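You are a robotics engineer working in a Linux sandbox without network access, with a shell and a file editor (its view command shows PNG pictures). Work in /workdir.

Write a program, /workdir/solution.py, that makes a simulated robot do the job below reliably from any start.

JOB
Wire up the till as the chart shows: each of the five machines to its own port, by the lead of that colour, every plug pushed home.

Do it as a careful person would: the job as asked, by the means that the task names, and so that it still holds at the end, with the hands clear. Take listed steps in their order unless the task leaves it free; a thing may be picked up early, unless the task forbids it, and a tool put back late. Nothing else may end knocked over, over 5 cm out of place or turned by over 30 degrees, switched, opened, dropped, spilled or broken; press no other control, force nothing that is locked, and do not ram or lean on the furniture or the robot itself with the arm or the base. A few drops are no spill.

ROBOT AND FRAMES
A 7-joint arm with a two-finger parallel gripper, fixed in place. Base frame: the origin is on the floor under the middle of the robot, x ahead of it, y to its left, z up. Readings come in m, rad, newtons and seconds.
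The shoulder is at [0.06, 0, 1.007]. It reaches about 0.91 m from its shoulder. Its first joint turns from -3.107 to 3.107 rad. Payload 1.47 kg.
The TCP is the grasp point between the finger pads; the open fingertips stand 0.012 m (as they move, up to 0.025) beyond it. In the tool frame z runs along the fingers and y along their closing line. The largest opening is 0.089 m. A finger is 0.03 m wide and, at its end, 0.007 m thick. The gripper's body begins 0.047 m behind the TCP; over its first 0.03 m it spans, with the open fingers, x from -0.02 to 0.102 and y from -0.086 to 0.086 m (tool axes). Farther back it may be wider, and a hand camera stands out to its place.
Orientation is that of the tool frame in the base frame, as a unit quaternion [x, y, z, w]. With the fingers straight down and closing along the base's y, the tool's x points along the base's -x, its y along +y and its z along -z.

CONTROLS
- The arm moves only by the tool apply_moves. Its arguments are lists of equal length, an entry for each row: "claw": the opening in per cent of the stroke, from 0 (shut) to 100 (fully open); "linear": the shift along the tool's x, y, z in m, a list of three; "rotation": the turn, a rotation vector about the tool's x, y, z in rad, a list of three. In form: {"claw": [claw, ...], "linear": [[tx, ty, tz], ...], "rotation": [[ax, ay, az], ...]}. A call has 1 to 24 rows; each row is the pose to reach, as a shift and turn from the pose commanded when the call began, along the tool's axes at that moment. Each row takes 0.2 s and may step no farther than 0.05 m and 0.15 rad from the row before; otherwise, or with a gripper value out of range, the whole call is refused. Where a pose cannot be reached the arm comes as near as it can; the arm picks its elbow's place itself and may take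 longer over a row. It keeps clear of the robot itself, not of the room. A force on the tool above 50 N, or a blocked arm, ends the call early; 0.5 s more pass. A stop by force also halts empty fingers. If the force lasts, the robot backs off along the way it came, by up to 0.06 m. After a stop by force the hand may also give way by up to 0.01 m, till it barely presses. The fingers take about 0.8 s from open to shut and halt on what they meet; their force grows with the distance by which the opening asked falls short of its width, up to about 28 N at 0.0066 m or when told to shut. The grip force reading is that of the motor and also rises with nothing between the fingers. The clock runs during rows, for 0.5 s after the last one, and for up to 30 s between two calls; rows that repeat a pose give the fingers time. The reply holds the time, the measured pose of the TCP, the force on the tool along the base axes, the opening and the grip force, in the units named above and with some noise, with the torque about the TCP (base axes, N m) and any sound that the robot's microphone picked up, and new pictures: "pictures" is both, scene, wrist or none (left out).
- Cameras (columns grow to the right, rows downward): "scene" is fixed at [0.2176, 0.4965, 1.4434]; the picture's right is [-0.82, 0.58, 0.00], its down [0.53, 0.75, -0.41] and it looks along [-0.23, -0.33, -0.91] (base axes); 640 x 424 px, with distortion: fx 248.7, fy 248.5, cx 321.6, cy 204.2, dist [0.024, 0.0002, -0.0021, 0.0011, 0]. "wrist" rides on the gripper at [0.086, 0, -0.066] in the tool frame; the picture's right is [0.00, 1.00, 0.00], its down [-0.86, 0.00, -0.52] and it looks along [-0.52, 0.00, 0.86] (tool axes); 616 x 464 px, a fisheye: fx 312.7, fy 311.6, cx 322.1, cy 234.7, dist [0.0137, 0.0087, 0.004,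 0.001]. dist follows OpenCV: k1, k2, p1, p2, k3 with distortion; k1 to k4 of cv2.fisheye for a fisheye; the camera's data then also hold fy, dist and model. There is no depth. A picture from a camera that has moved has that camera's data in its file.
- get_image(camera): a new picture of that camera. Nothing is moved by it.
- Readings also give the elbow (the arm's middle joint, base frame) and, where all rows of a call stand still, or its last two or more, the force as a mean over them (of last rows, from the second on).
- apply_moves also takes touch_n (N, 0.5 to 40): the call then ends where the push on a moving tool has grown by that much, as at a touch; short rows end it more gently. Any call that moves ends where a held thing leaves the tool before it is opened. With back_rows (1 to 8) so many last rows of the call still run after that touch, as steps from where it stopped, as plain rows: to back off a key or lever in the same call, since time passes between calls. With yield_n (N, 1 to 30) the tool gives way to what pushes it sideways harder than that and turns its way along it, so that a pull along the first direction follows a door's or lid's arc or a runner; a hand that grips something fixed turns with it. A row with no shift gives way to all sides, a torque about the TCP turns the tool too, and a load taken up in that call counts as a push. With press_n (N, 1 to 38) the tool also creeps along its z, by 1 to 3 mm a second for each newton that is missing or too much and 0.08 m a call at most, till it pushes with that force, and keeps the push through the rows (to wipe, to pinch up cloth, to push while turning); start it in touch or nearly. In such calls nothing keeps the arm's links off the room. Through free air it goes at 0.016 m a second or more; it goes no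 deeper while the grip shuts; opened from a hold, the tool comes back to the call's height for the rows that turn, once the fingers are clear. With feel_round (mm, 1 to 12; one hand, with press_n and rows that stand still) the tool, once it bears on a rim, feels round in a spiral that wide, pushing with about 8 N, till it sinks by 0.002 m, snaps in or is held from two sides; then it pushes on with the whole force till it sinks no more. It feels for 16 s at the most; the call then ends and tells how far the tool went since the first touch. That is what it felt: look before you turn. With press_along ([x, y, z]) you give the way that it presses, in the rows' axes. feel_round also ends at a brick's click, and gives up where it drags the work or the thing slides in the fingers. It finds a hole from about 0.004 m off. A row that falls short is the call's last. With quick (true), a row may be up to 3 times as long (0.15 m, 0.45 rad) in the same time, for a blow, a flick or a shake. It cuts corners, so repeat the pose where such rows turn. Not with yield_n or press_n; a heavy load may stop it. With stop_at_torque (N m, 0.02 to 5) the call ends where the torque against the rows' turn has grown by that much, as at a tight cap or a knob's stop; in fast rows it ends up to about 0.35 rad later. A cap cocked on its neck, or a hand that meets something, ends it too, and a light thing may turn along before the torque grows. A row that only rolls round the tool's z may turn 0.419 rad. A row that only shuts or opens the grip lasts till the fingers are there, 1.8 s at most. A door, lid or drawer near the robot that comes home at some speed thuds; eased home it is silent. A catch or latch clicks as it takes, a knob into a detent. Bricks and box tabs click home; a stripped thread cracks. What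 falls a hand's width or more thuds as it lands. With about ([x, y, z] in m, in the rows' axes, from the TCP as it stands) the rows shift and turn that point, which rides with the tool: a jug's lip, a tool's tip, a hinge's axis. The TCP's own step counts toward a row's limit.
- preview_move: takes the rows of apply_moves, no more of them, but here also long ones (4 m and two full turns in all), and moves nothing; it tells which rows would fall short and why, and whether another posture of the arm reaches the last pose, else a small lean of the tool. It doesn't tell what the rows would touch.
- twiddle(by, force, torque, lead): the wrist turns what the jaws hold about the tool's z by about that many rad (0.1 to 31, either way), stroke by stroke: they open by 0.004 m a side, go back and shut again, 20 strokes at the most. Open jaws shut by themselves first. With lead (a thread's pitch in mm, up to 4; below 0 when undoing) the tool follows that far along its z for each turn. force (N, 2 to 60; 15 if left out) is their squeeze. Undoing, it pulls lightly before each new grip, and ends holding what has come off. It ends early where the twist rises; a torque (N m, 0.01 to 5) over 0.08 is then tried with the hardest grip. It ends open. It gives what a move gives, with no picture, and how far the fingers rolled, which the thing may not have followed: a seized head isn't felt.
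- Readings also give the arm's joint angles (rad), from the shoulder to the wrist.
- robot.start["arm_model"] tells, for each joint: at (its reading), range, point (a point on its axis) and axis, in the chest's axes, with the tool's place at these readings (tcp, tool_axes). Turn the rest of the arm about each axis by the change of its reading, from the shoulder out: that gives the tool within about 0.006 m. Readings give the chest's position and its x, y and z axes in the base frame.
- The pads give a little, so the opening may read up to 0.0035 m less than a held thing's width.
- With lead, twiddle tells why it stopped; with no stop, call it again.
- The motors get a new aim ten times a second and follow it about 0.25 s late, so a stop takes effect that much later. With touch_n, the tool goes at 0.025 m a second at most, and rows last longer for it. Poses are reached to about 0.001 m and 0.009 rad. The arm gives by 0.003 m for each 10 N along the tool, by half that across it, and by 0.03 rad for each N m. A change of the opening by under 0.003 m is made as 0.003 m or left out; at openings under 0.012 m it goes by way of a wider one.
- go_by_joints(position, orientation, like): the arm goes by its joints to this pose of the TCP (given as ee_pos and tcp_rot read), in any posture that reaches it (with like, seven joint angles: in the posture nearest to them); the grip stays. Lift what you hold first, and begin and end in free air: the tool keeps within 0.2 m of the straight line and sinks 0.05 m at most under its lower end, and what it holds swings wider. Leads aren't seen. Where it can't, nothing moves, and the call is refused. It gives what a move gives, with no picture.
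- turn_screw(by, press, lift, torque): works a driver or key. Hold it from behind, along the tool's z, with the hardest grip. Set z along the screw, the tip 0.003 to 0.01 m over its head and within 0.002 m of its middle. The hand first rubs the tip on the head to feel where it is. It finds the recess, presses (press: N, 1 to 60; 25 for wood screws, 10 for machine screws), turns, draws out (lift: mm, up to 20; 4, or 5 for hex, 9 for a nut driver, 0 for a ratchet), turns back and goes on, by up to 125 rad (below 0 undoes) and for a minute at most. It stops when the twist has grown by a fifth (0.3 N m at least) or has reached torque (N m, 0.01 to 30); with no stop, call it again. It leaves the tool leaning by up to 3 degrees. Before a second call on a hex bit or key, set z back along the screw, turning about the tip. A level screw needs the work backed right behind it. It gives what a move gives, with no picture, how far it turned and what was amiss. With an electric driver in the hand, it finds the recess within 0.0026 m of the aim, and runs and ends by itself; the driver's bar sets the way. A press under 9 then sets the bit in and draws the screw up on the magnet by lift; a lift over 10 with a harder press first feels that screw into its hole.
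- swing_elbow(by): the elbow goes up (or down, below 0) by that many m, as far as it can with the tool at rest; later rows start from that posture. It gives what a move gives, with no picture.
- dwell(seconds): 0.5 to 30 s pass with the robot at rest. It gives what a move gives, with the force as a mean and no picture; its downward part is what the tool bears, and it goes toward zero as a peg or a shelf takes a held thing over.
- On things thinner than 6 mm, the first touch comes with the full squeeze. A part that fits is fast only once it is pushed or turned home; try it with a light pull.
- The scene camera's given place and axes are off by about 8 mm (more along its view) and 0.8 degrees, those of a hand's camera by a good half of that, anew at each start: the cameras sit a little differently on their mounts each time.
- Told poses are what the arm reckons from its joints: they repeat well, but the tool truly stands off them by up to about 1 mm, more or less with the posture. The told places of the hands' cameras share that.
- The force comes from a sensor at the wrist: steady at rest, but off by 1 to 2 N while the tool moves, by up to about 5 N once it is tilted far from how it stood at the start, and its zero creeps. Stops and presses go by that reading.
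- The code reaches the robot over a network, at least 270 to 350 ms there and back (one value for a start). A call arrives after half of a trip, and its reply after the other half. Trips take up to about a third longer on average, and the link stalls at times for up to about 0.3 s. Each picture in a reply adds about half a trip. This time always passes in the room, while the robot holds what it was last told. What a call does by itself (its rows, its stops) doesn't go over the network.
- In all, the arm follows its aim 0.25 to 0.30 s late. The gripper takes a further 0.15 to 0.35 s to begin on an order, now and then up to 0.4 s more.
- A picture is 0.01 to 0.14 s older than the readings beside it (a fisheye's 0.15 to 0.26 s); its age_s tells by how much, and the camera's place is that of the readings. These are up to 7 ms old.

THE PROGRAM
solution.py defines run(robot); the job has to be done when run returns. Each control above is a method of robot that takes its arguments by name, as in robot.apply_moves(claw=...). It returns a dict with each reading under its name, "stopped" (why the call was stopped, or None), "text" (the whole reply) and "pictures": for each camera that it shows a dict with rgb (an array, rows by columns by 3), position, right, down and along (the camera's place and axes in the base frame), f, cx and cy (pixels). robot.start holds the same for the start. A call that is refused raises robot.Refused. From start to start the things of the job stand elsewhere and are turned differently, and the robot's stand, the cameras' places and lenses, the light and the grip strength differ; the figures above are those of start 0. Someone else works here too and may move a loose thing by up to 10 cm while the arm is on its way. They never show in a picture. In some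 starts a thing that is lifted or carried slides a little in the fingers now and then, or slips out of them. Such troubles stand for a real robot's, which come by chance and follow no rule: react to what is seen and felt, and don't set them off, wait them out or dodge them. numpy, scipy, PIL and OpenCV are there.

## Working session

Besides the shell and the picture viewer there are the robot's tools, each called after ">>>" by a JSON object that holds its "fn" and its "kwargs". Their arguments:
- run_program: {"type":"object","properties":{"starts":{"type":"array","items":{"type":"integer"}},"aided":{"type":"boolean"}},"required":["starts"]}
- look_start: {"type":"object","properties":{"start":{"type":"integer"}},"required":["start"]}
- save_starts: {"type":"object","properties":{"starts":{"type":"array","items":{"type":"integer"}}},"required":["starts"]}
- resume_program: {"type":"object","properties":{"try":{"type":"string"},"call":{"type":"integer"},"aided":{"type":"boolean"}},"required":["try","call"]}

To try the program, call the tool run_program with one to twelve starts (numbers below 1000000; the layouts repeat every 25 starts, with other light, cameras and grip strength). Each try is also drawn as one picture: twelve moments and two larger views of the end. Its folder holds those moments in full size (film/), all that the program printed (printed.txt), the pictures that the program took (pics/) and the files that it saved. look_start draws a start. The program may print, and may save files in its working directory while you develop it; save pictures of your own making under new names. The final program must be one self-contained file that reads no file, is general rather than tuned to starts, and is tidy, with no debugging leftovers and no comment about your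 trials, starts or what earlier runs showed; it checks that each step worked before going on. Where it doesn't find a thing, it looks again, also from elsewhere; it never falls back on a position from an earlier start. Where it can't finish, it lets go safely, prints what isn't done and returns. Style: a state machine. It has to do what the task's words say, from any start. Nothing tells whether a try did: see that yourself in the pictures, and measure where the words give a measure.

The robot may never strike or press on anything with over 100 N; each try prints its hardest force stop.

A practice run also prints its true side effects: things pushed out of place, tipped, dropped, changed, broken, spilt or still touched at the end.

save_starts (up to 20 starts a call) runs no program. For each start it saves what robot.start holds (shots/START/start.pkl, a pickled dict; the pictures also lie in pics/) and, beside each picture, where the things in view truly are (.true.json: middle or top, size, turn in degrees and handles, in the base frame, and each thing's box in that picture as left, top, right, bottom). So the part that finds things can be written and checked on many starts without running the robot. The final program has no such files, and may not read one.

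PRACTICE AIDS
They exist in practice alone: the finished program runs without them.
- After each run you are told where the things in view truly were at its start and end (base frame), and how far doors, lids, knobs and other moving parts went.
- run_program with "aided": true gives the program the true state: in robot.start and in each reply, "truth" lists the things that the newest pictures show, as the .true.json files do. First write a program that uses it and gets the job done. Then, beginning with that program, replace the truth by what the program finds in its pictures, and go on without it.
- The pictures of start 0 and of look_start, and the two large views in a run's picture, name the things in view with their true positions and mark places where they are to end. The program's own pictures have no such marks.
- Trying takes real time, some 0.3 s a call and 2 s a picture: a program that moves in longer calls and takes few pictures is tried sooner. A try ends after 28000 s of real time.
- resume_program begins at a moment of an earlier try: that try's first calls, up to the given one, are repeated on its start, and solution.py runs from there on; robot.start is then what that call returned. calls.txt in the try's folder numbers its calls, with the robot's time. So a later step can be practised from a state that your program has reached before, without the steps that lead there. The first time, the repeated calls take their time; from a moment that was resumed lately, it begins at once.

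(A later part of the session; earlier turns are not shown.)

View /workdir/v/a.png

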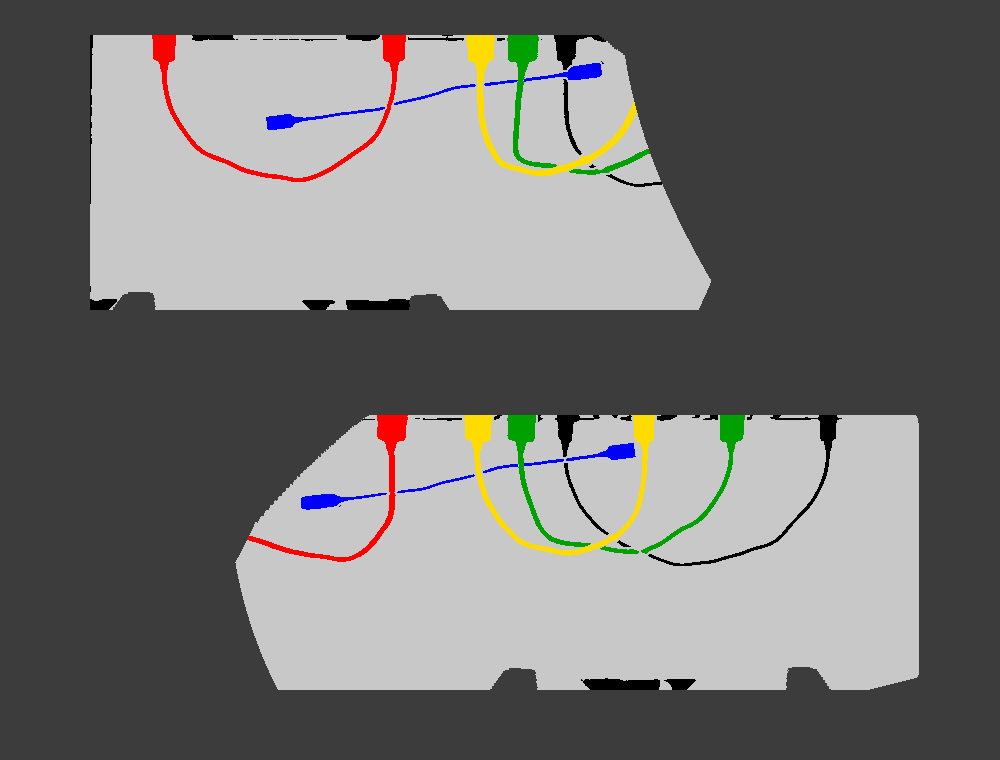

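```bash
cd /workdir && ls && cat geo.py
```

```text
arm.py
cols.pkl
core.py
dev.py
exp3.py
geo.py
lay.py
mont.py
old
pics
pr.sh
rows.pkl
runs
see.py
shots
show.py
solution.py
start0
t1.py
t2.py
t3.py
t4.py
t5.py
v
"""Wires up the till: plugs each lead into its machine and into the till's port of the same colour.

Places are given in the frame of the machine row: s runs along it to the left, d out from its face
towards the robot, h up from the table. A pose is (s, d, h, yaw, lean, roll); yaw 0 faces the machines.
"""
from collections import Counter, namedtuple

import cv2
import numpy as np
from scipy import ndimage
from scipy.optimize import least_squares, minimize
from scipy.spatial.transform import Rotation

UP = np.array([0.0, 0.0, 1.0])
OUT = np.array([0.0, 1.0, 0.0])

# The equipment. A port's shade is that of its machine's face; its lean lets the hand clear the machine.
Port = namedtuple("Port", "machine colour s shade lean")
PORTS = [Port("scanner", "red", 0.315, 0.15, 0.55), Port("printer", "blue", 0.190, 0.6, 0.35),
         Port("till", "red", 0.086, 0.15, 0.2), Port("till", "blue", 0.043, 0.15, 0.12),
         Port("till", "yellow", 0.0, 0.15, 0.12), Port("till", "green", -0.043, 0.15, 0.12),
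         Port("till", "black", -0.086, 0.15, 0.12), Port("card reader", "yellow", -0.165, 0.2, 0.12),
         Port("display", "green", -0.2525, 0.15, 0.42), Port("battery", "black", -0.348, 0.45, 0.3)]
Lead = namedtuple("Lead", "length width nose socket paint")
LEADS = {"red": Lead(0.424, 0.018, 0.009, (0.0135, 0.006), (0.7, 0.12, 0.1)),
         "blue": Lead(0.346, 0.016, 0.013, (0.013, 0.009), (0.12, 0.25, 0.7)),
         "yellow": Lead(0.360, 0.018, 0.009, (0.0135, 0.006), (0.75, 0.62, 0.08)),
         "green": Lead(0.405, 0.021, 0.009, (0.0155, 0.006), (0.1, 0.5, 0.22)),
         "black": Lead(0.457, 0.012, 0.010, (0.005, 0.005), (0.12, 0.12, 0.12))}
PORT_HEIGHT = 0.038
PLUG_LENGTH, PLUG_HEIGHT = 0.030, 0.012
USUAL_TABLE_HEIGHT = 0.74
# Boxes round the machines and their rail: least and greatest s, d and h.
MACHINES = [(0.28, 0.35, -0.12, 0.0, 0.0, 0.08), (0.285, 0.345, -0.10, -0.027, 0.0, 0.138),
            (0.13, 0.25, -0.16, 0.0, 0.0, 0.112), (0.135, 0.245, -0.16, -0.012, 0.0, 0.12),
            (-0.11, 0.11, -0.16, 0.0, 0.0, 0.076), (-0.2, -0.13, -0.16, 0.0, 0.0, 0.066),
            (-0.287, -0.218, -0.1, 0.0, 0.0, 0.066), (-0.305, -0.2, -0.1, -0.055, 0.0, 0.225),
            (-0.39, -0.307, -0.16, 0.0, 0.0, 0.116), (-0.41, 0.38, -0.17, 0.003, 0.0, 0.007)]

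# The hand.
STROKE = 0.089
FINGER_TIP, FINGER_WIDTH, FINGER_THICKNESS = 0.025, 0.030, 0.007
CAMERA = np.array([0.086, 0.0, -0.066])
FINGERS_DOWN = np.array([[0.0, -1.0, 0.0], [-1.0, 0.0, 0.0], [0.0, 0.0, -1.0]])


# ---------------------------------------------------------------- geometry

def rot(vector):
    return Rotation.from_rotvec(vector).as_matrix()


def rotvec(matrix):
    return Rotation.from_matrix(matrix).as_rotvec()


def wrap(angle):
    return (angle + np.pi) % (2 * np.pi) - np.pi


def heading(yaw):
    return np.array([np.sin(yaw), -np.cos(yaw), 0.0])


def yaw_of(vector):
    return np.arctan2(vector[0], -vector[1])


def tool_axes(yaw, lean, roll):
    """The camera's side of the hand looks along yaw; lean tips the fingers that way, roll to the left of it."""
    return Rotation.from_euler("ZYX", [yaw, -roll, -lean]).as_matrix() @ FINGERS_DOWN


def pose_placing(point, place, yaw, lean=0.0, roll=0.0):
    """The pose that brings a point of the hand (tool frame) to a place."""
    return np.r_[place - tool_axes(yaw, lean, roll) @ point, yaw, lean, roll]


def shifted(pose, shift):
    return np.r_[pose[:3] + shift, pose[3:]]


def port_place(port):
    return np.array([port.s, 0.0, PORT_HEIGHT])


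class Row:
    """Where the machine row stands in the base frame."""

    def __init__(self, x, y, z, yaw):
        self.origin, self.yaw = np.array([x, y, z]), yaw
        self.axes = rot(UP * (yaw + np.pi / 2))

    def to_base(self, p, R):
        return self.origin + self.axes @ p, self.axes @ R

    def from_base(self, p, R):
        return self.axes.T @ (p - self.origin), self.axes.T @ R


def hand_parts(opening):
    """The hand as convex parts, each a list of corners in the tool frame."""
    def prism(x0, x1, outline):
        return np.array([(x, y, z) for x in (x0, x1) for y, z in outline])

    parts = [prism(-0.027, 0.027, [(-0.053, -0.047), (0.053, -0.047), (-0.053, -0.08), (0.053, -0.08)]),
             prism(-0.038, 0.038, [(-0.053, -0.09), (0.053, -0.09), (-0.055, -0.19), (0.055, -0.19)]),
             prism(-0.061, -0.03, [(-0.02, -0.08), (0.02, -0.08), (-0.02, -0.12), (0.02, -0.12)]),
             prism(0.07, 0.103, [(-0.017, -0.047), (0.017, -0.047), (-0.017, -0.095), (0.017, -0.095)])]
    rise = 0.013 * (opening / STROKE) ** 3
    finger = [(0.015, [(0, FINGER_TIP), (0.007, FINGER_TIP), (0, 0.008), (0.007, 0.008)]),
              (0.016, [(0, 0.008), (0.013, 0.008), (0, -0.03), (0.018, -0.02)]),
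              (0.012, [(0.018, -0.02), (0.052, -0.04), (0.052, -0.056), (0.0, -0.05)])]
    for side in (1, -1):
        for x, outline in finger:
            parts.append(prism(-x, x, [(side * (opening / 2 + y), z - rise) for y, z in outline]))
    return parts


def clearance(pose, opening, boxes):
    """How far the hand keeps from these boxes."""
    shares = np.linspace(0, 1, 7)[:, None, None]
    i, j = np.triu_indices(8, 1)
    points = np.concatenate([(part[i] * shares + part[j] * (1 - shares)).reshape(-1, 3) for part in hand_parts(opening)])
    points, boxes = (pose[:3] + points @ tool_axes(*pose[3:]).T)[:, None], np.array(boxes)
    return np.maximum(boxes[:, 0::2] - points, points - boxes[:, 1::2]).max(2).min()


# ---------------------------------------------------------------- finding the row

class View:
    """A picture of the wrist camera. mount is the camera's shift and turn from its told place."""

    def __init__(self, reply, row, mount):
        picture = reply["pictures"]["wrist"]
        self.rgb, self.opening = picture["rgb"], reply["grip_width"]
        axes = np.stack([picture["right"], picture["down"], picture["along"]], 1)
        self.told = np.array(picture["position"]), Rotation.from_matrix(axes).as_matrix()
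        self.told_tool = np.array(reply["ee_pos"]), Rotation.from_quat(reply["tcp_rot"]).as_matrix()
        self.f, self.c = np.array([picture["f"], picture["fy"]]), np.array([picture["cx"], picture["cy"]])
        self.k = np.array(picture["dist"])
        self.place(row, mount)

    def place(self, row, mount):
        p, R = self.told
        self.p, self.R = row.from_base(p + R @ mount[:3], R @ rot(mount[3:]))
        self.tool = row.from_base(*self.told_tool)

    def stretch(self, angle):
        a, k = angle * angle, self.k
        return 1 + a * (k[0] + a * (k[1] + a * (k[2] + a * k[3])))

    def project(self, points):
        local = (points - self.p) @ self.R
        radius = np.maximum(np.hypot(local[..., 0], local[..., 1]), 1e-9)
        angle = np.arctan2(radius, local[..., 2])
        return local[..., :2] * (angle * self.stretch(angle) / radius)[..., None] * self.f + self.c

    def ray(self, pixel):
        offset = (pixel - self.c) / self.f
        angle = radius = max(np.linalg.norm(offset), 1e-9)
        for _ in range(8):
            angle = radius / self.stretch(angle)
        return self.R @ np.r_[offset * np.sin(angle) / radius, np.cos(angle)]

    def sample(self, image, points, interpolation=cv2.INTER_LINEAR):
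        pixels = self.project(points).astype(np.float32)
        return cv2.remap(image, pixels[..., 0], pixels[..., 1], interpolation)


def coloured_spots(view):
    """Yields the colour and place of each small coloured patch, supposing it to lie at the ports' height."""
    h, s, v = np.moveaxis(cv2.cvtColor(view.rgb, cv2.COLOR_RGB2HSV).astype(int), -1, 0)
    masks = {"red": (s > 100) & ((h < 9) | (h > 168)), "yellow": (s > 110) & (h > 17) & (h < 36),
             "green": (s > 95) & (h > 50) & (h < 87), "blue": (s > 115) & (h > 101) & (h < 122)}
    for colour, mask in masks.items():
        mask = cv2.morphologyEx((mask & (v > 35)).astype(np.uint8), cv2.MORPH_CLOSE, np.ones((3, 3), np.uint8))
        _, _, stats, centres = cv2.connectedComponentsWithStats(mask)
        for stat, centre in zip(stats[1:], centres[1:]):
            ray = view.ray(centre)
            if stat[4] >= 6 and ray[2] < -0.3:
                distance = (PORT_HEIGHT - view.p[2]) / ray[2]
                if max(stat[2:4]) * distance / view.f[0] < 0.05:
                    yield colour, (view.p + ray * distance)[:2]


def spot_row(view):
    """The row whose ports best fit the coloured spots in a view placed in the base's axes, and about how many fit."""
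    found = list(coloured_spots(view))
    best, best_score = None, 0.0
    if not found:
        return best, best_score
    spots, along = np.array([place for _, place in found]), np.array([port.s for port in PORTS])
    alike = np.array([[colour == port.colour for port in PORTS] for colour, _ in found])
    pairs = np.argwhere(alike)
    for i, a in pairs:
        for j, b in pairs:
            span, line = along[a] - along[b], spots[i] - spots[j]
            if span < 0.08 or abs(np.hypot(*line) - span) > 0.006 + 0.04 * span:
                continue
            left = line / np.hypot(*line)
            origin = (spots[i] + spots[j] - left * (along[a] + along[b])) / 2
            miss = np.linalg.norm(spots[:, None] - (origin + along[:, None] * left), axis=2)
            score = np.exp(-0.5 * (np.where(alike, miss, 1.0).min(0) / 0.008) ** 2).sum()
            if score > best_score and 0.3 < origin @ [left[1], -left[0]] < 0.9:
                best, best_score = Row(*origin, USUAL_TABLE_HEIGHT, np.arctan2(-left[0], left[1])), score
    return best, best_score


def match_port(view, port, search):
    """The pixel where a port shows, within search (m) of where it is expected, or None."""
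    cell, lead, guess = 0.00025, LEADS[port.colour], port_place(port)
    distance, pixel = np.linalg.norm(guess - view.p), view.project(guess)
    if (pixel < 20).any() or (pixel > np.array(view.rgb.shape[1::-1]) - 20).any() or view.p[1] < 0.33 * distance:
        return None
    n = int(search / cell)
    S, H = np.meshgrid(np.arange(-72 - n, 73 + n) * cell, np.arange(-54 - n, 55 + n) * cell)
    pattern = np.full((109, 145, 3), port.shade, np.float32)
    for (w, h), paint in (((0.029, 0.023), (0.7,) * 3), ((0.0266, 0.0206), lead.paint), (lead.socket, (0.08,) * 3)):
        cover = np.clip(0.5 - np.maximum(abs(S) - w / 2, abs(H) - h / 2) / cell, 0, 1)[n:-n, n:-n, None]
        pattern += (cover * (paint - pattern)).astype(np.float32)
    pattern = cv2.GaussianBlur(pattern, (0, 0), max(1.0, 0.9 * distance / view.f[0] / cell))
    patch = view.sample(view.rgb, guess + np.stack([S, 0 * S, H], -1), cv2.INTER_CUBIC).astype(np.float32) / 255
    score = cv2.matchTemplate(*(a - cv2.GaussianBlur(a, (0, 0), 10) for a in (patch, pattern)), cv2.TM_CCOEFF_NORMED)
    r, c = np.unravel_index(score.argmax(), score.shape)
    if score[r, c] < 0.7 or not (0 < r < 2 * n and 0 < c < 2 * n):
        return None
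    ds, dh = (0.5 * (a - b) / (a - 2 * top + b) for a, top, b in (score[r, c - 1:c + 2], score[r - 1:r + 2, c]))
    return view.project(guess + cell * np.array([c - n + ds, 0, r - n + dh]))


def calibrate(views, row, mount, height_doubt, searches):
    """Fits the row's place and the camera's mount to the ports seen. Gives None where too few of them fit."""
    x, height = np.r_[mount, row.origin, row.yaw], row.origin[2]

    def misfit(x):
        for view in views:
            view.place(Row(*x[6:]), x[:6])
        errors = [view.project(port_place(port)) - pixel for view, port, pixel in seen]
        return np.concatenate(errors + [x[:3] / 0.01, x[3:6] / 0.02, [(x[8] - height) / height_doubt]])

    for search in searches:
        seen = []
        misfit(x)
        sightings = [(view, port, match_port(view, port, search)) for view in views for port in PORTS]
        seen = [sighting for sighting in sightings if sighting[2] is not None]
        if len(seen) < 10:
            return None
        x = least_squares(misfit, x, loss="soft_l1", f_scale=0.5, x_scale=0.001).x
    if np.median(abs(misfit(x))) > 0.6 or len({port for _, port, _ in seen}) < 7:
        return None
    return Row(*x[6:]), x[:6]
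```

```bash
cd /workdir && cat see.py arm.py dev.py
```

```text
# ---------------------------------------------------------------- finding plugs and cables

CELL = 0.001
CORNER = np.array([-0.52, -0.03])
GRID = np.stack(np.meshgrid(CORNER[0] + CELL * np.arange(1000), CORNER[1] + CELL * np.arange(380), [0.0], indexing="ij"), -1)[:, :, 0]
TABLE, UNSEEN = "table", "unseen"
CODES = {name: code for code, name in enumerate([UNSEEN, TABLE, *LEADS])}
# Each paint's direction in log(red / green) and log(blue / green), counted from the table's colour, and its least strength.
HUES = {"red": ((0.995, 0.1), 0.27), "blue": ((-0.7, 0.715), 0.45), "yellow": ((0.05, -1.0), 0.27), "green": ((-0.96, -0.29), 0.25)}
Plug = namedtuple("Plug", "colour place yaw width score")


def cell_of(place):
    return np.clip(np.rint((place[..., :2] - CORNER) / CELL).astype(int), 0, np.array(GRID.shape[:2]) - 1)


def disc(radius):
    return cv2.getStructuringElement(cv2.MORPH_ELLIPSE, (2 * radius + 1,) * 2)


def unhidden(view):
    """The part of the picture that the hand leaves free."""
    free = np.zeros(view.rgb.shape[:2], np.uint8)
    cv2.circle(free, np.rint(view.c).astype(int).tolist(), int(1.05 * view.f[0]), 1, -1)
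    p, R = view.tool
    for part in hand_parts(view.opening)[4:]:
        cv2.fillConvexPoly(free, cv2.convexHull(np.rint(view.project(p + part @ R.T)).astype(np.int32)), 0)
    free[-20:] = 0
    return cv2.erode(free, disc(4), borderValue=0)


class Map:
    """What a view shows at a level above the table, cell by cell: a lead's colour, the table, or nothing."""

    def __init__(self, view, level=PLUG_HEIGHT / 2):
        self.eye, self.level = view.p, level
        points = GRID + level * UP
        s, d = GRID[..., 0], GRID[..., 1]
        seen = (view.sample(unhidden(view), points, cv2.INTER_NEAREST) > 0) & (d > 0.005)
        seen &= np.linalg.norm(points - view.p, axis=2) < 1.9 * (view.p[2] - level)
        light = np.log(cv2.GaussianBlur(view.sample(view.rgb, points).astype(np.float32), (0, 0), 0.6) + 8)
        light -= np.median(light[seen & (abs(s) < 0.4) & (d < 0.28)], axis=0)
        tint = light[..., (0, 2)] - light[..., 1:2]
        bright = np.where(seen, light.mean(2), 0)
        around = cv2.medianBlur(np.clip(128 + 100 * bright, 0, 255).astype(np.uint8), 45) / 100 - 1.28
        self.codes = np.full(seen.shape, CODES[TABLE], np.uint8)
        for colour, (hue, least) in HUES.items():
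            self.codes[tint @ hue > np.maximum(least, 0.88 * np.linalg.norm(tint, axis=2))] = CODES[colour]
        plain = cv2.erode((self.codes == CODES[TABLE]).astype(np.uint8), disc(2)) > 0
        black = plain & (around - bright > 0.15) & (around - bright + tint @ (-1.2, 1.8) > 0.62)
        self.codes[black] = CODES["black"]
        bare = seen & (np.linalg.norm(tint, axis=2) < 0.08) & (bright > -0.6)
        _, parts, stats, _ = cv2.connectedComponentsWithStats(cv2.morphologyEx(bare.astype(np.uint8), cv2.MORPH_OPEN, disc(4)))
        top = np.isin(parts, np.unique(parts[(parts > 0) & (abs(s) < 0.39) & (d < 0.29)]))
        hull = cv2.convexHull(np.argwhere(top | (abs(s) < 0.39) & (d < 0.28))[:, ::-1].astype(np.int32))
        self.codes[~seen | (cv2.fillConvexPoly(np.zeros(seen.shape, np.uint8), hull, 1) == 0)] = CODES[UNSEEN]

    def at(self, places):
        cells = cell_of(places)
        return self.codes[cells[..., 0], cells[..., 1]]

    def shadow_of(self, points):
        """Where points above or below the level show on it."""
        return self.eye + (points - self.eye) * ((self.level - self.eye[2]) / (points[:, 2] - self.eye[2]))[:, None]

    def evidence(self, colour):
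        return (self.codes == CODES[colour]).astype(np.float32) - (self.codes == CODES[TABLE])

    def fit_plug(self, colour, guess, yaws, width, reach=12):
        """The plug whose outline best fits the colour near a guess."""
        half, size = 40, 81
        i, j = cell_of(guess)
        patch = np.pad(self.evidence(colour), half + reach)[i:i + size + 2 * reach, j:j + size + 2 * reach]
        middle = GRID[i, j] + self.level * UP

        def outline(yaw, back, front, across, high):
            corners = [heading(yaw) * a + heading(yaw + np.pi / 2) * b + UP * c
                       for a in (back, front) for b in (-across / 2, across / 2) for c in (-high / 2, high / 2)]
            cells = (self.shadow_of(middle + corners) - middle)[:, 1::-1] / CELL + half
            fine = cv2.fillConvexPoly(np.zeros((4 * size, 4 * size), np.float32), cv2.convexHull(np.rint(4 * cells + 1.5).astype(np.int32)), 1.0)
            return cv2.resize(fine, (size, size), interpolation=cv2.INTER_AREA)

        best = Plug(colour, middle, 0.0, width, -1.0)
        for yaw in yaws:
            body = outline(yaw, -PLUG_LENGTH / 2, PLUG_LENGTH / 2, width, PLUG_HEIGHT - 0.002)
            tail = outline(yaw, -0.038, -0.019, 0.002, 0.002)
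            rim = cv2.dilate(body, disc(4)) * (1 - body) * (1 - outline(yaw, -0.03, 0.0, 0.009, 0.006))
            weight = 0.85 * (body - rim) / (body.sum() + rim.sum()) + 0.15 * tail / tail.sum()
            scores = cv2.matchTemplate(patch, weight, cv2.TM_CCORR)
            if scores.max() > best.score:
                shift = np.array(np.unravel_index(scores.argmax(), scores.shape)) - reach
                best = Plug(colour, middle + np.r_[shift * CELL, 0], yaw, width, scores.max())
        return best

    def plugs(self, colour):
        """The plugs of a colour that lie at the level, the best fit first."""
        mask = cv2.morphologyEx((self.codes == CODES[colour]).astype(np.uint8), cv2.MORPH_CLOSE, disc(2))
        _, _, stats, centres = cv2.connectedComponentsWithStats(cv2.morphologyEx(mask, cv2.MORPH_OPEN, disc(4)))
        found = []
        for stat, centre in zip(stats[1:], centres[1:]):
            if 100 < stat[4] < 1500:
                rough = self.fit_plug(colour, CORNER + centre[::-1] * CELL, np.arange(-np.pi, np.pi, np.pi / 12), LEADS[colour].width)
                found.append(self.fit_plug(colour, rough.place, rough.yaw + np.arange(-0.21, 0.22, 0.03), rough.width, 3))
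        return sorted(found, key=lambda plug: -plug.score)

    def seat_gap(self, port):
        """How far the plug in a port stands out from home, or None if there is no plug. For a map at the ports' level."""
        i, j = cell_of(np.array([port.s, 0.0]))
        widths = (self.codes[i - 18:i + 19, j:j + 60] == CODES[port.colour]).sum(0)
        body, cable = np.median(widths[17:27]), min(np.median(widths[52:]), 6)
        if body < 0.75 * LEADS[port.colour].width / CELL:
            return None
        wide = np.clip((widths[22:52] - cable) / (body - cable) * 3 - 1.5, 0, 1)
        return (21.5 + wide.sum()) * CELL - PLUG_LENGTH


# ---------------------------------------------------------------- the arm

class Arm:
    """The robot, moved and read in the row's frame."""

    def __init__(self, robot):
        self.robot, self.reply = robot, robot.start
        self.row, self.mount = Row(0.0, 0.0, USUAL_TABLE_HEIGHT, -np.pi / 2), np.zeros(6)
        self.shoulder = np.array(robot.start["arm_model"]["point"][0]) + robot.start["chest position"]
        self.claw = 100.0

    def bearing(self, place):
        """The yaw in which a place lies from the shoulder."""
        return yaw_of(place - self.row.from_base(self.shoulder, np.eye(3))[0])

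    def unwound(self, yaw, place):
        """The same yaw, counted so that the wrist's last joint stays within its range at that place."""
        return self.bearing(place) + wrap(yaw - self.bearing(place))

    @property
    def tool(self):
        return self.row.from_base(np.array(self.reply["ee_pos"]), Rotation.from_quat(self.reply["tcp_rot"]).as_matrix())

    @property
    def pose(self):
        p, R = self.tool
        yaw, roll, lean = Rotation.from_matrix(R @ FINGERS_DOWN.T).as_euler("ZYX")
        return np.r_[p, self.unwound(yaw, p), -lean, -roll]

    @property
    def force(self):
        return self.row.axes.T @ self.reply.get("mean force", self.reply["force"])

    def jump(self, pose):
        """Goes to a pose by the joints, into the posture with the elbow up."""
        p, R = self.row.to_base(pose[:3], tool_axes(*pose[3:]))
        bearing = self.bearing(pose[:3])
        like = [wrap(self.row.yaw + bearing), 0.3, 0.0, 2.0, 0.0, 0.9, bearing - pose[3]]
        self.reply = self.robot.go_by_joints(position=p.tolist(), orientation=Rotation.from_matrix(R).as_quat().tolist(), like=like)

    def move(self, *poses, step=0.035, rest=1, **options):
        """Goes through the poses and tells whether it got to the last one."""
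        path, last = [], self.pose
        for pose in poses:
            change = pose - last
            rows = int(max(np.linalg.norm(change[:3]) / step, np.linalg.norm(change[3:]) / 0.12)) + 1
            path += [last + change * k / rows for k in range(1, rows + 1)]
            last = pose
        path += [last] * rest
        while path:
            part, path = (path[:20], path[20:]) if len(path) > 24 else (path, [])
            p, R = self.tool
            self.reply = self.robot.apply_moves(
                claw=[self.claw] * len(part), linear=[(R.T @ (pose[:3] - p)).tolist() for pose in part],
                rotation=[rotvec(R.T @ tool_axes(*pose[3:])).tolist() for pose in part], **options)
            if self.reply["stopped"] or "out of reach" in self.reply["text"]:
                return False
        return True

    def stand(self, rows, **options):
        self.reply = self.robot.apply_moves(claw=[self.claw] * rows, linear=[[0, 0, 0]] * rows, rotation=[[0, 0, 0]] * rows, **options)

    def aim_fingers(self, opening):
        """Sets the opening that the fingers take during the next move."""
        self.claw = 100 * opening / STROKE

    def set_fingers(self, opening):
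        self.aim_fingers(opening)
        self.stand(4)

    def press(self, way, newtons, rows, **options):
        self.stand(rows, press_n=newtons, press_along=(self.tool[1].T @ way).tolist(), **options)

    def look(self):
        self.reply = {**self.reply, **self.robot.get_image(camera="wrist")}
        return View(self.reply, self.row, self.mount)


# ======== development hooks ========
import pickle,time,traceback,sys
LOG=[]; ARM=[]
def _swivel(r):
    q=r['joint angles']; return 'q3 %.1f q4 %.1f q5 %.1f q6 %.1f q7 %.1f'%tuple(q[2:])
class Spy:
    def __init__(s,robot): s.r=robot; s.n=0; s.start=robot.start; s.Refused=robot.Refused; s.last=robot.start
    def __getattr__(s,name):
        def call(**kw):
            f=sys._getframe(1); tags=[]
            while f and len(tags)<3:
                if f.f_code.co_name not in ('move','stand','run','run0','look','call'): tags.append(f.f_code.co_name)
                f=f.f_back
                if f and f.f_code.co_name in('run0','run'): break
            try: o=getattr(s.r,name)(**kw)
            except Exception as e: print('REFUSED',name,e); raise
            s.n+=1; s.last=m={**s.last,**o} if name=='get_image' else o
            arm=ARM[0]; old=arm.reply; arm.reply=m
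            opts=' '.join(f'{k}={v}' for k,v in kw.items() if k in('touch_n','press_n','feel_round'))
            if o.get('pictures'):
                LOG.append(dict(m,call=s.n,tag='/'.join(tags),row=np.r_[arm.row.origin,arm.row.yaw],mount=arm.mount)); print('#%d pic%d %s'%(s.n,len(LOG)-1,'/'.join(tags)))
            if name!='get_image':
                po=arm.pose
                print('#%d %s t%.0f'%(s.n,'/'.join(tags),m['time_s']),(po[:3]*1000).round(1).tolist(),po[3:].round(2).tolist(),'F',arm.force.round(1).tolist(),'w%.1f'%(m['grip_width']*1000),_swivel(m),opts,('STOP '+o['stopped'].replace('the force on the tool changed by as much as was asked','touch').split('; the commanded')[0][:90]) if o.get('stopped') else '')
                for l in o['text'].split('\n'):
                    if l.split(':')[0] not in ('time_s','ee_pos','tcp_rot','force','mean force','moment','grip_width','grasp_force','joint angles','elbow','chest position','chest axes',"joints allow a turn about the tool's z of",'truth','stopped') and not l.startswith(('stopped in row','taken')): print('      ',l[:200])
            arm.reply=old
            return o
        return call
_init=Arm.__init__
def _init2(self,robot): _init(self,robot); ARM[:]=[self]
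Arm.__init__=_init2
def true_plugs(reply,row):
    out=[]
    for t in reply.get('truth',[]):
        if t['name'].endswith(' plug'):
            out.append((t['name'][:-5],row.from_base(np.array(t['centre']),np.eye(3))[0],wrap(np.radians(t['yaw']+90)-row.yaw),t))
    return out
run0=run
def run(robot):
    try: run0(Spy(robot))
    except Exception: traceback.print_exc(file=sys.stdout)
    finally:
        for l in LOG:
            l['pictures']={k:dict(v,rgb=cv2.imencode('.png',v['rgb'])[1]) for k,v in l['pictures'].items()}
        pickle.dump(dict(log=LOG,mount=ARM[0].mount,row=np.r_[ARM[0].row.origin,ARM[0].row.yaw]),open('log.pkl','wb'))
        print('END')
```

```bash
cd /workdir && cat exp3.py; cat t4.py; cat pr.sh show.py
```

```text
CAL=np.array([(0.2,0.11,0.15,2.4,-0.3,0),(-0.2,0.11,0.15,2.0,-0.3,0),(0.18,0.16,0.14,0,0.5,-0.3),(0.05,0.11,0.14,-2.0,-0.3,0),(-0.1,0.11,0.18,-2.0,0.3,0.3)])
def grasp_pose(c,yaw,lean,low=0.0012):
    R=tool_axes(yaw,lean,0); a=heading(yaw)
    F=R@[0.015,0,FINGER_TIP]; C=R@[-0.015,0,FINGER_TIP]
    return np.r_[c+a*(0.010-F@a)+UP*(low-0.006-C[2]),yaw,lean,0]
def show(T): print('   TRUE',' '.join('%s(%d,%d,%d,%d%s)'%(c[:3],*(p*1000).round(),np.degrees(y),'' if abs(t['tilt']-90)<3 else ' t%d'%t['tilt']) for c,p,y,t in T))
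def survey(arm):
    T={}; arm.aim_fingers(STROKE)
    for s in sorted((0.19,-0.19),key=lambda s:abs(s-arm.pose[0])):
        arm.move(pose_placing(CAMERA,np.array([s,0.08,0.31]),0,0.12)); arm.look()
        T.update({(t[0],tuple(np.round(t[1],2))):t for t in true_plugs(arm.reply,arm.row)})
    T=sorted(T.values(),key=lambda t:(t[0],t[1][0])); show(T); return T
def rake(arm,c,yaw,body):
    tail=c-heading(yaw)*(0.0 if body else 0.04); side=np.sign(yaw); ty=side*np.pi/2
    for roll in np.arange(0.0,0.8,0.05):
        E=np.array([tail[0],max(tail[1]-(0.021 if body else 0.010),0.017),0.0015])
        pose=pose_placing(np.array([0,-side*0.007,FINGER_TIP]),E,ty,0,-side*roll)
        if clearance(pose,0,MACHINES)>0.002 and clearance(pose,0,MACHINES[:-1])>0.002: break
    R=tool_axes(*pose[3:]); print('rake roll',roll,E,[(pose[:3]+R@[0,y,FINGER_TIP]).round(4) for y in (-.007,.007)])
    arm.aim_fingers(0); arm.move(shifted(pose,-R[:,2]*0.1+OUT*0.02),shifted(pose,-R[:,2]*0.03))
    arm.move(pose,step=0.004,touch_n=3)
    end=shifted(arm.pose,OUT*(0.09-E[1]-(0.012 if body else 0)))
    arm.move(end,step=0.005,touch_n=4); arm.look()
    arm.move(shifted(arm.pose,UP*0.12))
def run(robot):
    arm=Arm(robot)
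    arm.row,score=spot_row(View(robot.start,arm.row,arm.mount)); views=[]
    arm.jump(CAL[0]); views.append(arm.look())
    for pose in CAL[1:]:
        arm.move(pose); views.append(arm.look())
    r=calibrate(views,arm.row,arm.mount,0.01,(0.02,0.006,0.003)); print('cal',r[0].origin,r[0].yaw,r[1]); r[0].origin[2]=0.74
    arm.row,arm.mount=calibrate(views,r[0],r[1],1e-5,(0.003,)); print('cal',arm.row.origin,arm.row.yaw,arm.mount)
    T=survey(arm); order=sorted(LEADS,key=lambda c:np.mean([t[1][1] for t in T if t[0]==c]))
    for colour in order:
        lead=LEADS[colour]
        for port in sorted((p for p in PORTS if p.colour==colour),key=lambda p:p.machine=='till'):
            home=np.sign(port.s-0.02)
            for attempt in range(4):
                loose=sorted([t for t in T if t[0]==colour and not(t[1][2]>0.03 and t[1][1]<0.03)],key=lambda t:-home*t[1][0])
                _,c,yaw,_=loose[0]; yaw=arm.unwound(yaw,c); c[2]=0.006
                g=grasp_pose(c,yaw,port.lean); opening=lead.width+0.010
                print('=====',port,c,yaw,clearance(g,opening,MACHINES))
                v=shifted(g,UP*0.1); v[1]=max(v[1],0.10)
                arm.move(v); arm.look()
                if clearance(g,opening,MACHINES)<0.003:
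                    rake(arm,c,yaw,c[1]>0.045); T=survey(arm); continue
                arm.aim_fingers(opening); arm.move(shifted(g,UP*0.1),shifted(g,UP*0.05)); arm.look()
                arm.move(shifted(g,UP*0.02)); arm.move(g,step=0.004,touch_n=3); high=arm.pose[2]-g[2]; print('high',high)
                arm.set_fingers(0); arm.look()
                if abs(arm.reply['grip_width']-lead.width)>0.002:
                    arm.set_fingers(opening); arm.move(shifted(g,UP*0.12)); T=survey(arm); continue
                way=[shifted(g,UP*0.04)]
                if port.machine!='till':
                    other=loose[1][1]; dd=0.22; sd=np.clip(0.02+home*np.sqrt(lead.length**2-0.064**2-(dd-max(other[1],0.12))**2),-0.44,0.42)
                    way.append(grasp_pose(np.array([sd,dd,0.07]),yaw_of(np.array([sd,dd,0])-other),port.lean))
                    arm.move(*way,step=0.02); arm.look(); show(true_plugs(arm.reply,arm.row)); way=[]
                    way.append(grasp_pose(np.array([(sd+port.s)/2,0.12,0.07]),home*0.5,port.lean))
                else: way.append(grasp_pose(np.array([(c[0]+port.s)/2,max(0.1,(c[1]+0.05)/2),0.07]),yaw*0.3,port.lean))
                ins=shifted(grasp_pose(np.array([port.s,0.015,0.038]),0,port.lean),UP*high); off=shifted(ins,OUT*(lead.nose+0.008))
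                arm.move(*way,shifted(off,UP*0.03),step=0.02); arm.move(off,step=0.004,touch_n=5); arm.look(); show(true_plugs(arm.reply,arm.row)); arm.stand(2); F0=arm.force
                arm.move(ins,step=0.003,touch_n=3); print('rel',((arm.pose-ins)[:3]*1000).round(1))
                arm.press(-OUT,22,3,feel_round=4); print('rel',((arm.pose-ins)[:3]*1000).round(1))
                if 'snap' not in arm.reply['text']:
                    arm.press(-OUT,32,6); print('rel',((arm.pose-ins)[:3]*1000).round(1))
                arm.look()
                arm.move(shifted(arm.pose,(arm.force-F0)*0.00015),rest=2); arm.move(shifted(arm.pose,(arm.force-F0)*0.00015),rest=2); print('rel',((arm.pose-ins)[:3]*1000).round(1))
                arm.set_fingers(lead.width+0.008); arm.move(shifted(arm.pose,UP*0.02+OUT*0.004),shifted(arm.pose,UP*0.06+OUT*0.03)); arm.look()
                T=survey(arm); break
import sys,time
exec(open('geo.py').read()); exec(open('see.py').read())
from show import load,dec
from mont import mont
PAL=np.array([(60,60,60),(200,200,200),(0,0,255),(255,0,0),(0,220,255),(0,160,0),(0,0,0)],np.uint8)
def draw(m,plugs=(),T=()):
    im=PAL[m.codes].transpose(1,0,2)[:,::-1].copy()
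    def px(p): c=(p[:2]-CORNER)/CELL; return (int(999-c[0]),int(c[1]))
    for p in plugs: cv2.arrowedLine(im,px(p.place),px(p.place+heading(p.yaw)*0.03),(255,0,255),1); cv2.putText(im,'%.2f'%p.score,px(p.place+OUT*0.03),0,0.45,(128,0,128))
    return im
def truth(l,row):
    return [(t['name'][:-5],row.from_base(np.array(t['centre']),np.eye(3))[0],wrap(np.radians(t['yaw']+90)-row.yaw),t) for t in l['truth'] if t['name'].endswith(' plug')]
if __name__=='__main__':
    L=load(sys.argv[1],sys.argv[2]); ims=[]
    for i in map(int,sys.argv[3:]):
        l=dec(L['log'][i]); row=Row(*L['row']); v=View(l,row,L['mount']); t0=time.time(); m=Map(v); t1=time.time()
        P=[p for c in LEADS for p in m.plugs(c)]; print(i,round(t1-t0,2),round(time.time()-t1,2))
        ims.append(draw(m,P))
        for p in P:
            T=sorted(truth(l,row),key=lambda t:np.linalg.norm(t[1][:2]-p.place[:2])+(t[0]!=p.colour))[0]
            print('  ',p.colour,(p.place*1000).round(),round(p.score,2),'err',((p.place-T[1])*1000).round(1),np.degrees(wrap(p.yaw-T[2])).round())
    mont(ims,'v/a.png',2,1.0)
#!/bin/bash
# pr.sh RUN START
cat runs/$(printf %03d $1)_start$2/printed.txt
import sys,glob,pickle,numpy as np,cv2
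from mont import mont
def load(run,st):
    L=pickle.load(open(f'runs/{int(run):03d}_start{st}/log.pkl','rb'))
    return L
def dec(l):
    return dict(l,pictures={k:dict(v,rgb=cv2.imdecode(v['rgb'],1)) for k,v in l['pictures'].items()})
if __name__=='__main__':
    L=load(sys.argv[1],sys.argv[2])['log']; ids=[]
    for a in sys.argv[5:]:
        if '-' in a[1:]: x,y=a.split('-'); ids+=range(int(x),int(y)+1)
        else: ids.append(int(a))
    mont([np.ascontiguousarray(dec(L[i])['pictures']['wrist']['rgb'][...,::-1]) for i in ids],'v/a.png',int(sys.argv[3]),float(sys.argv[4]),[f"{i} {L[i]['tag']}" for i in ids])
```

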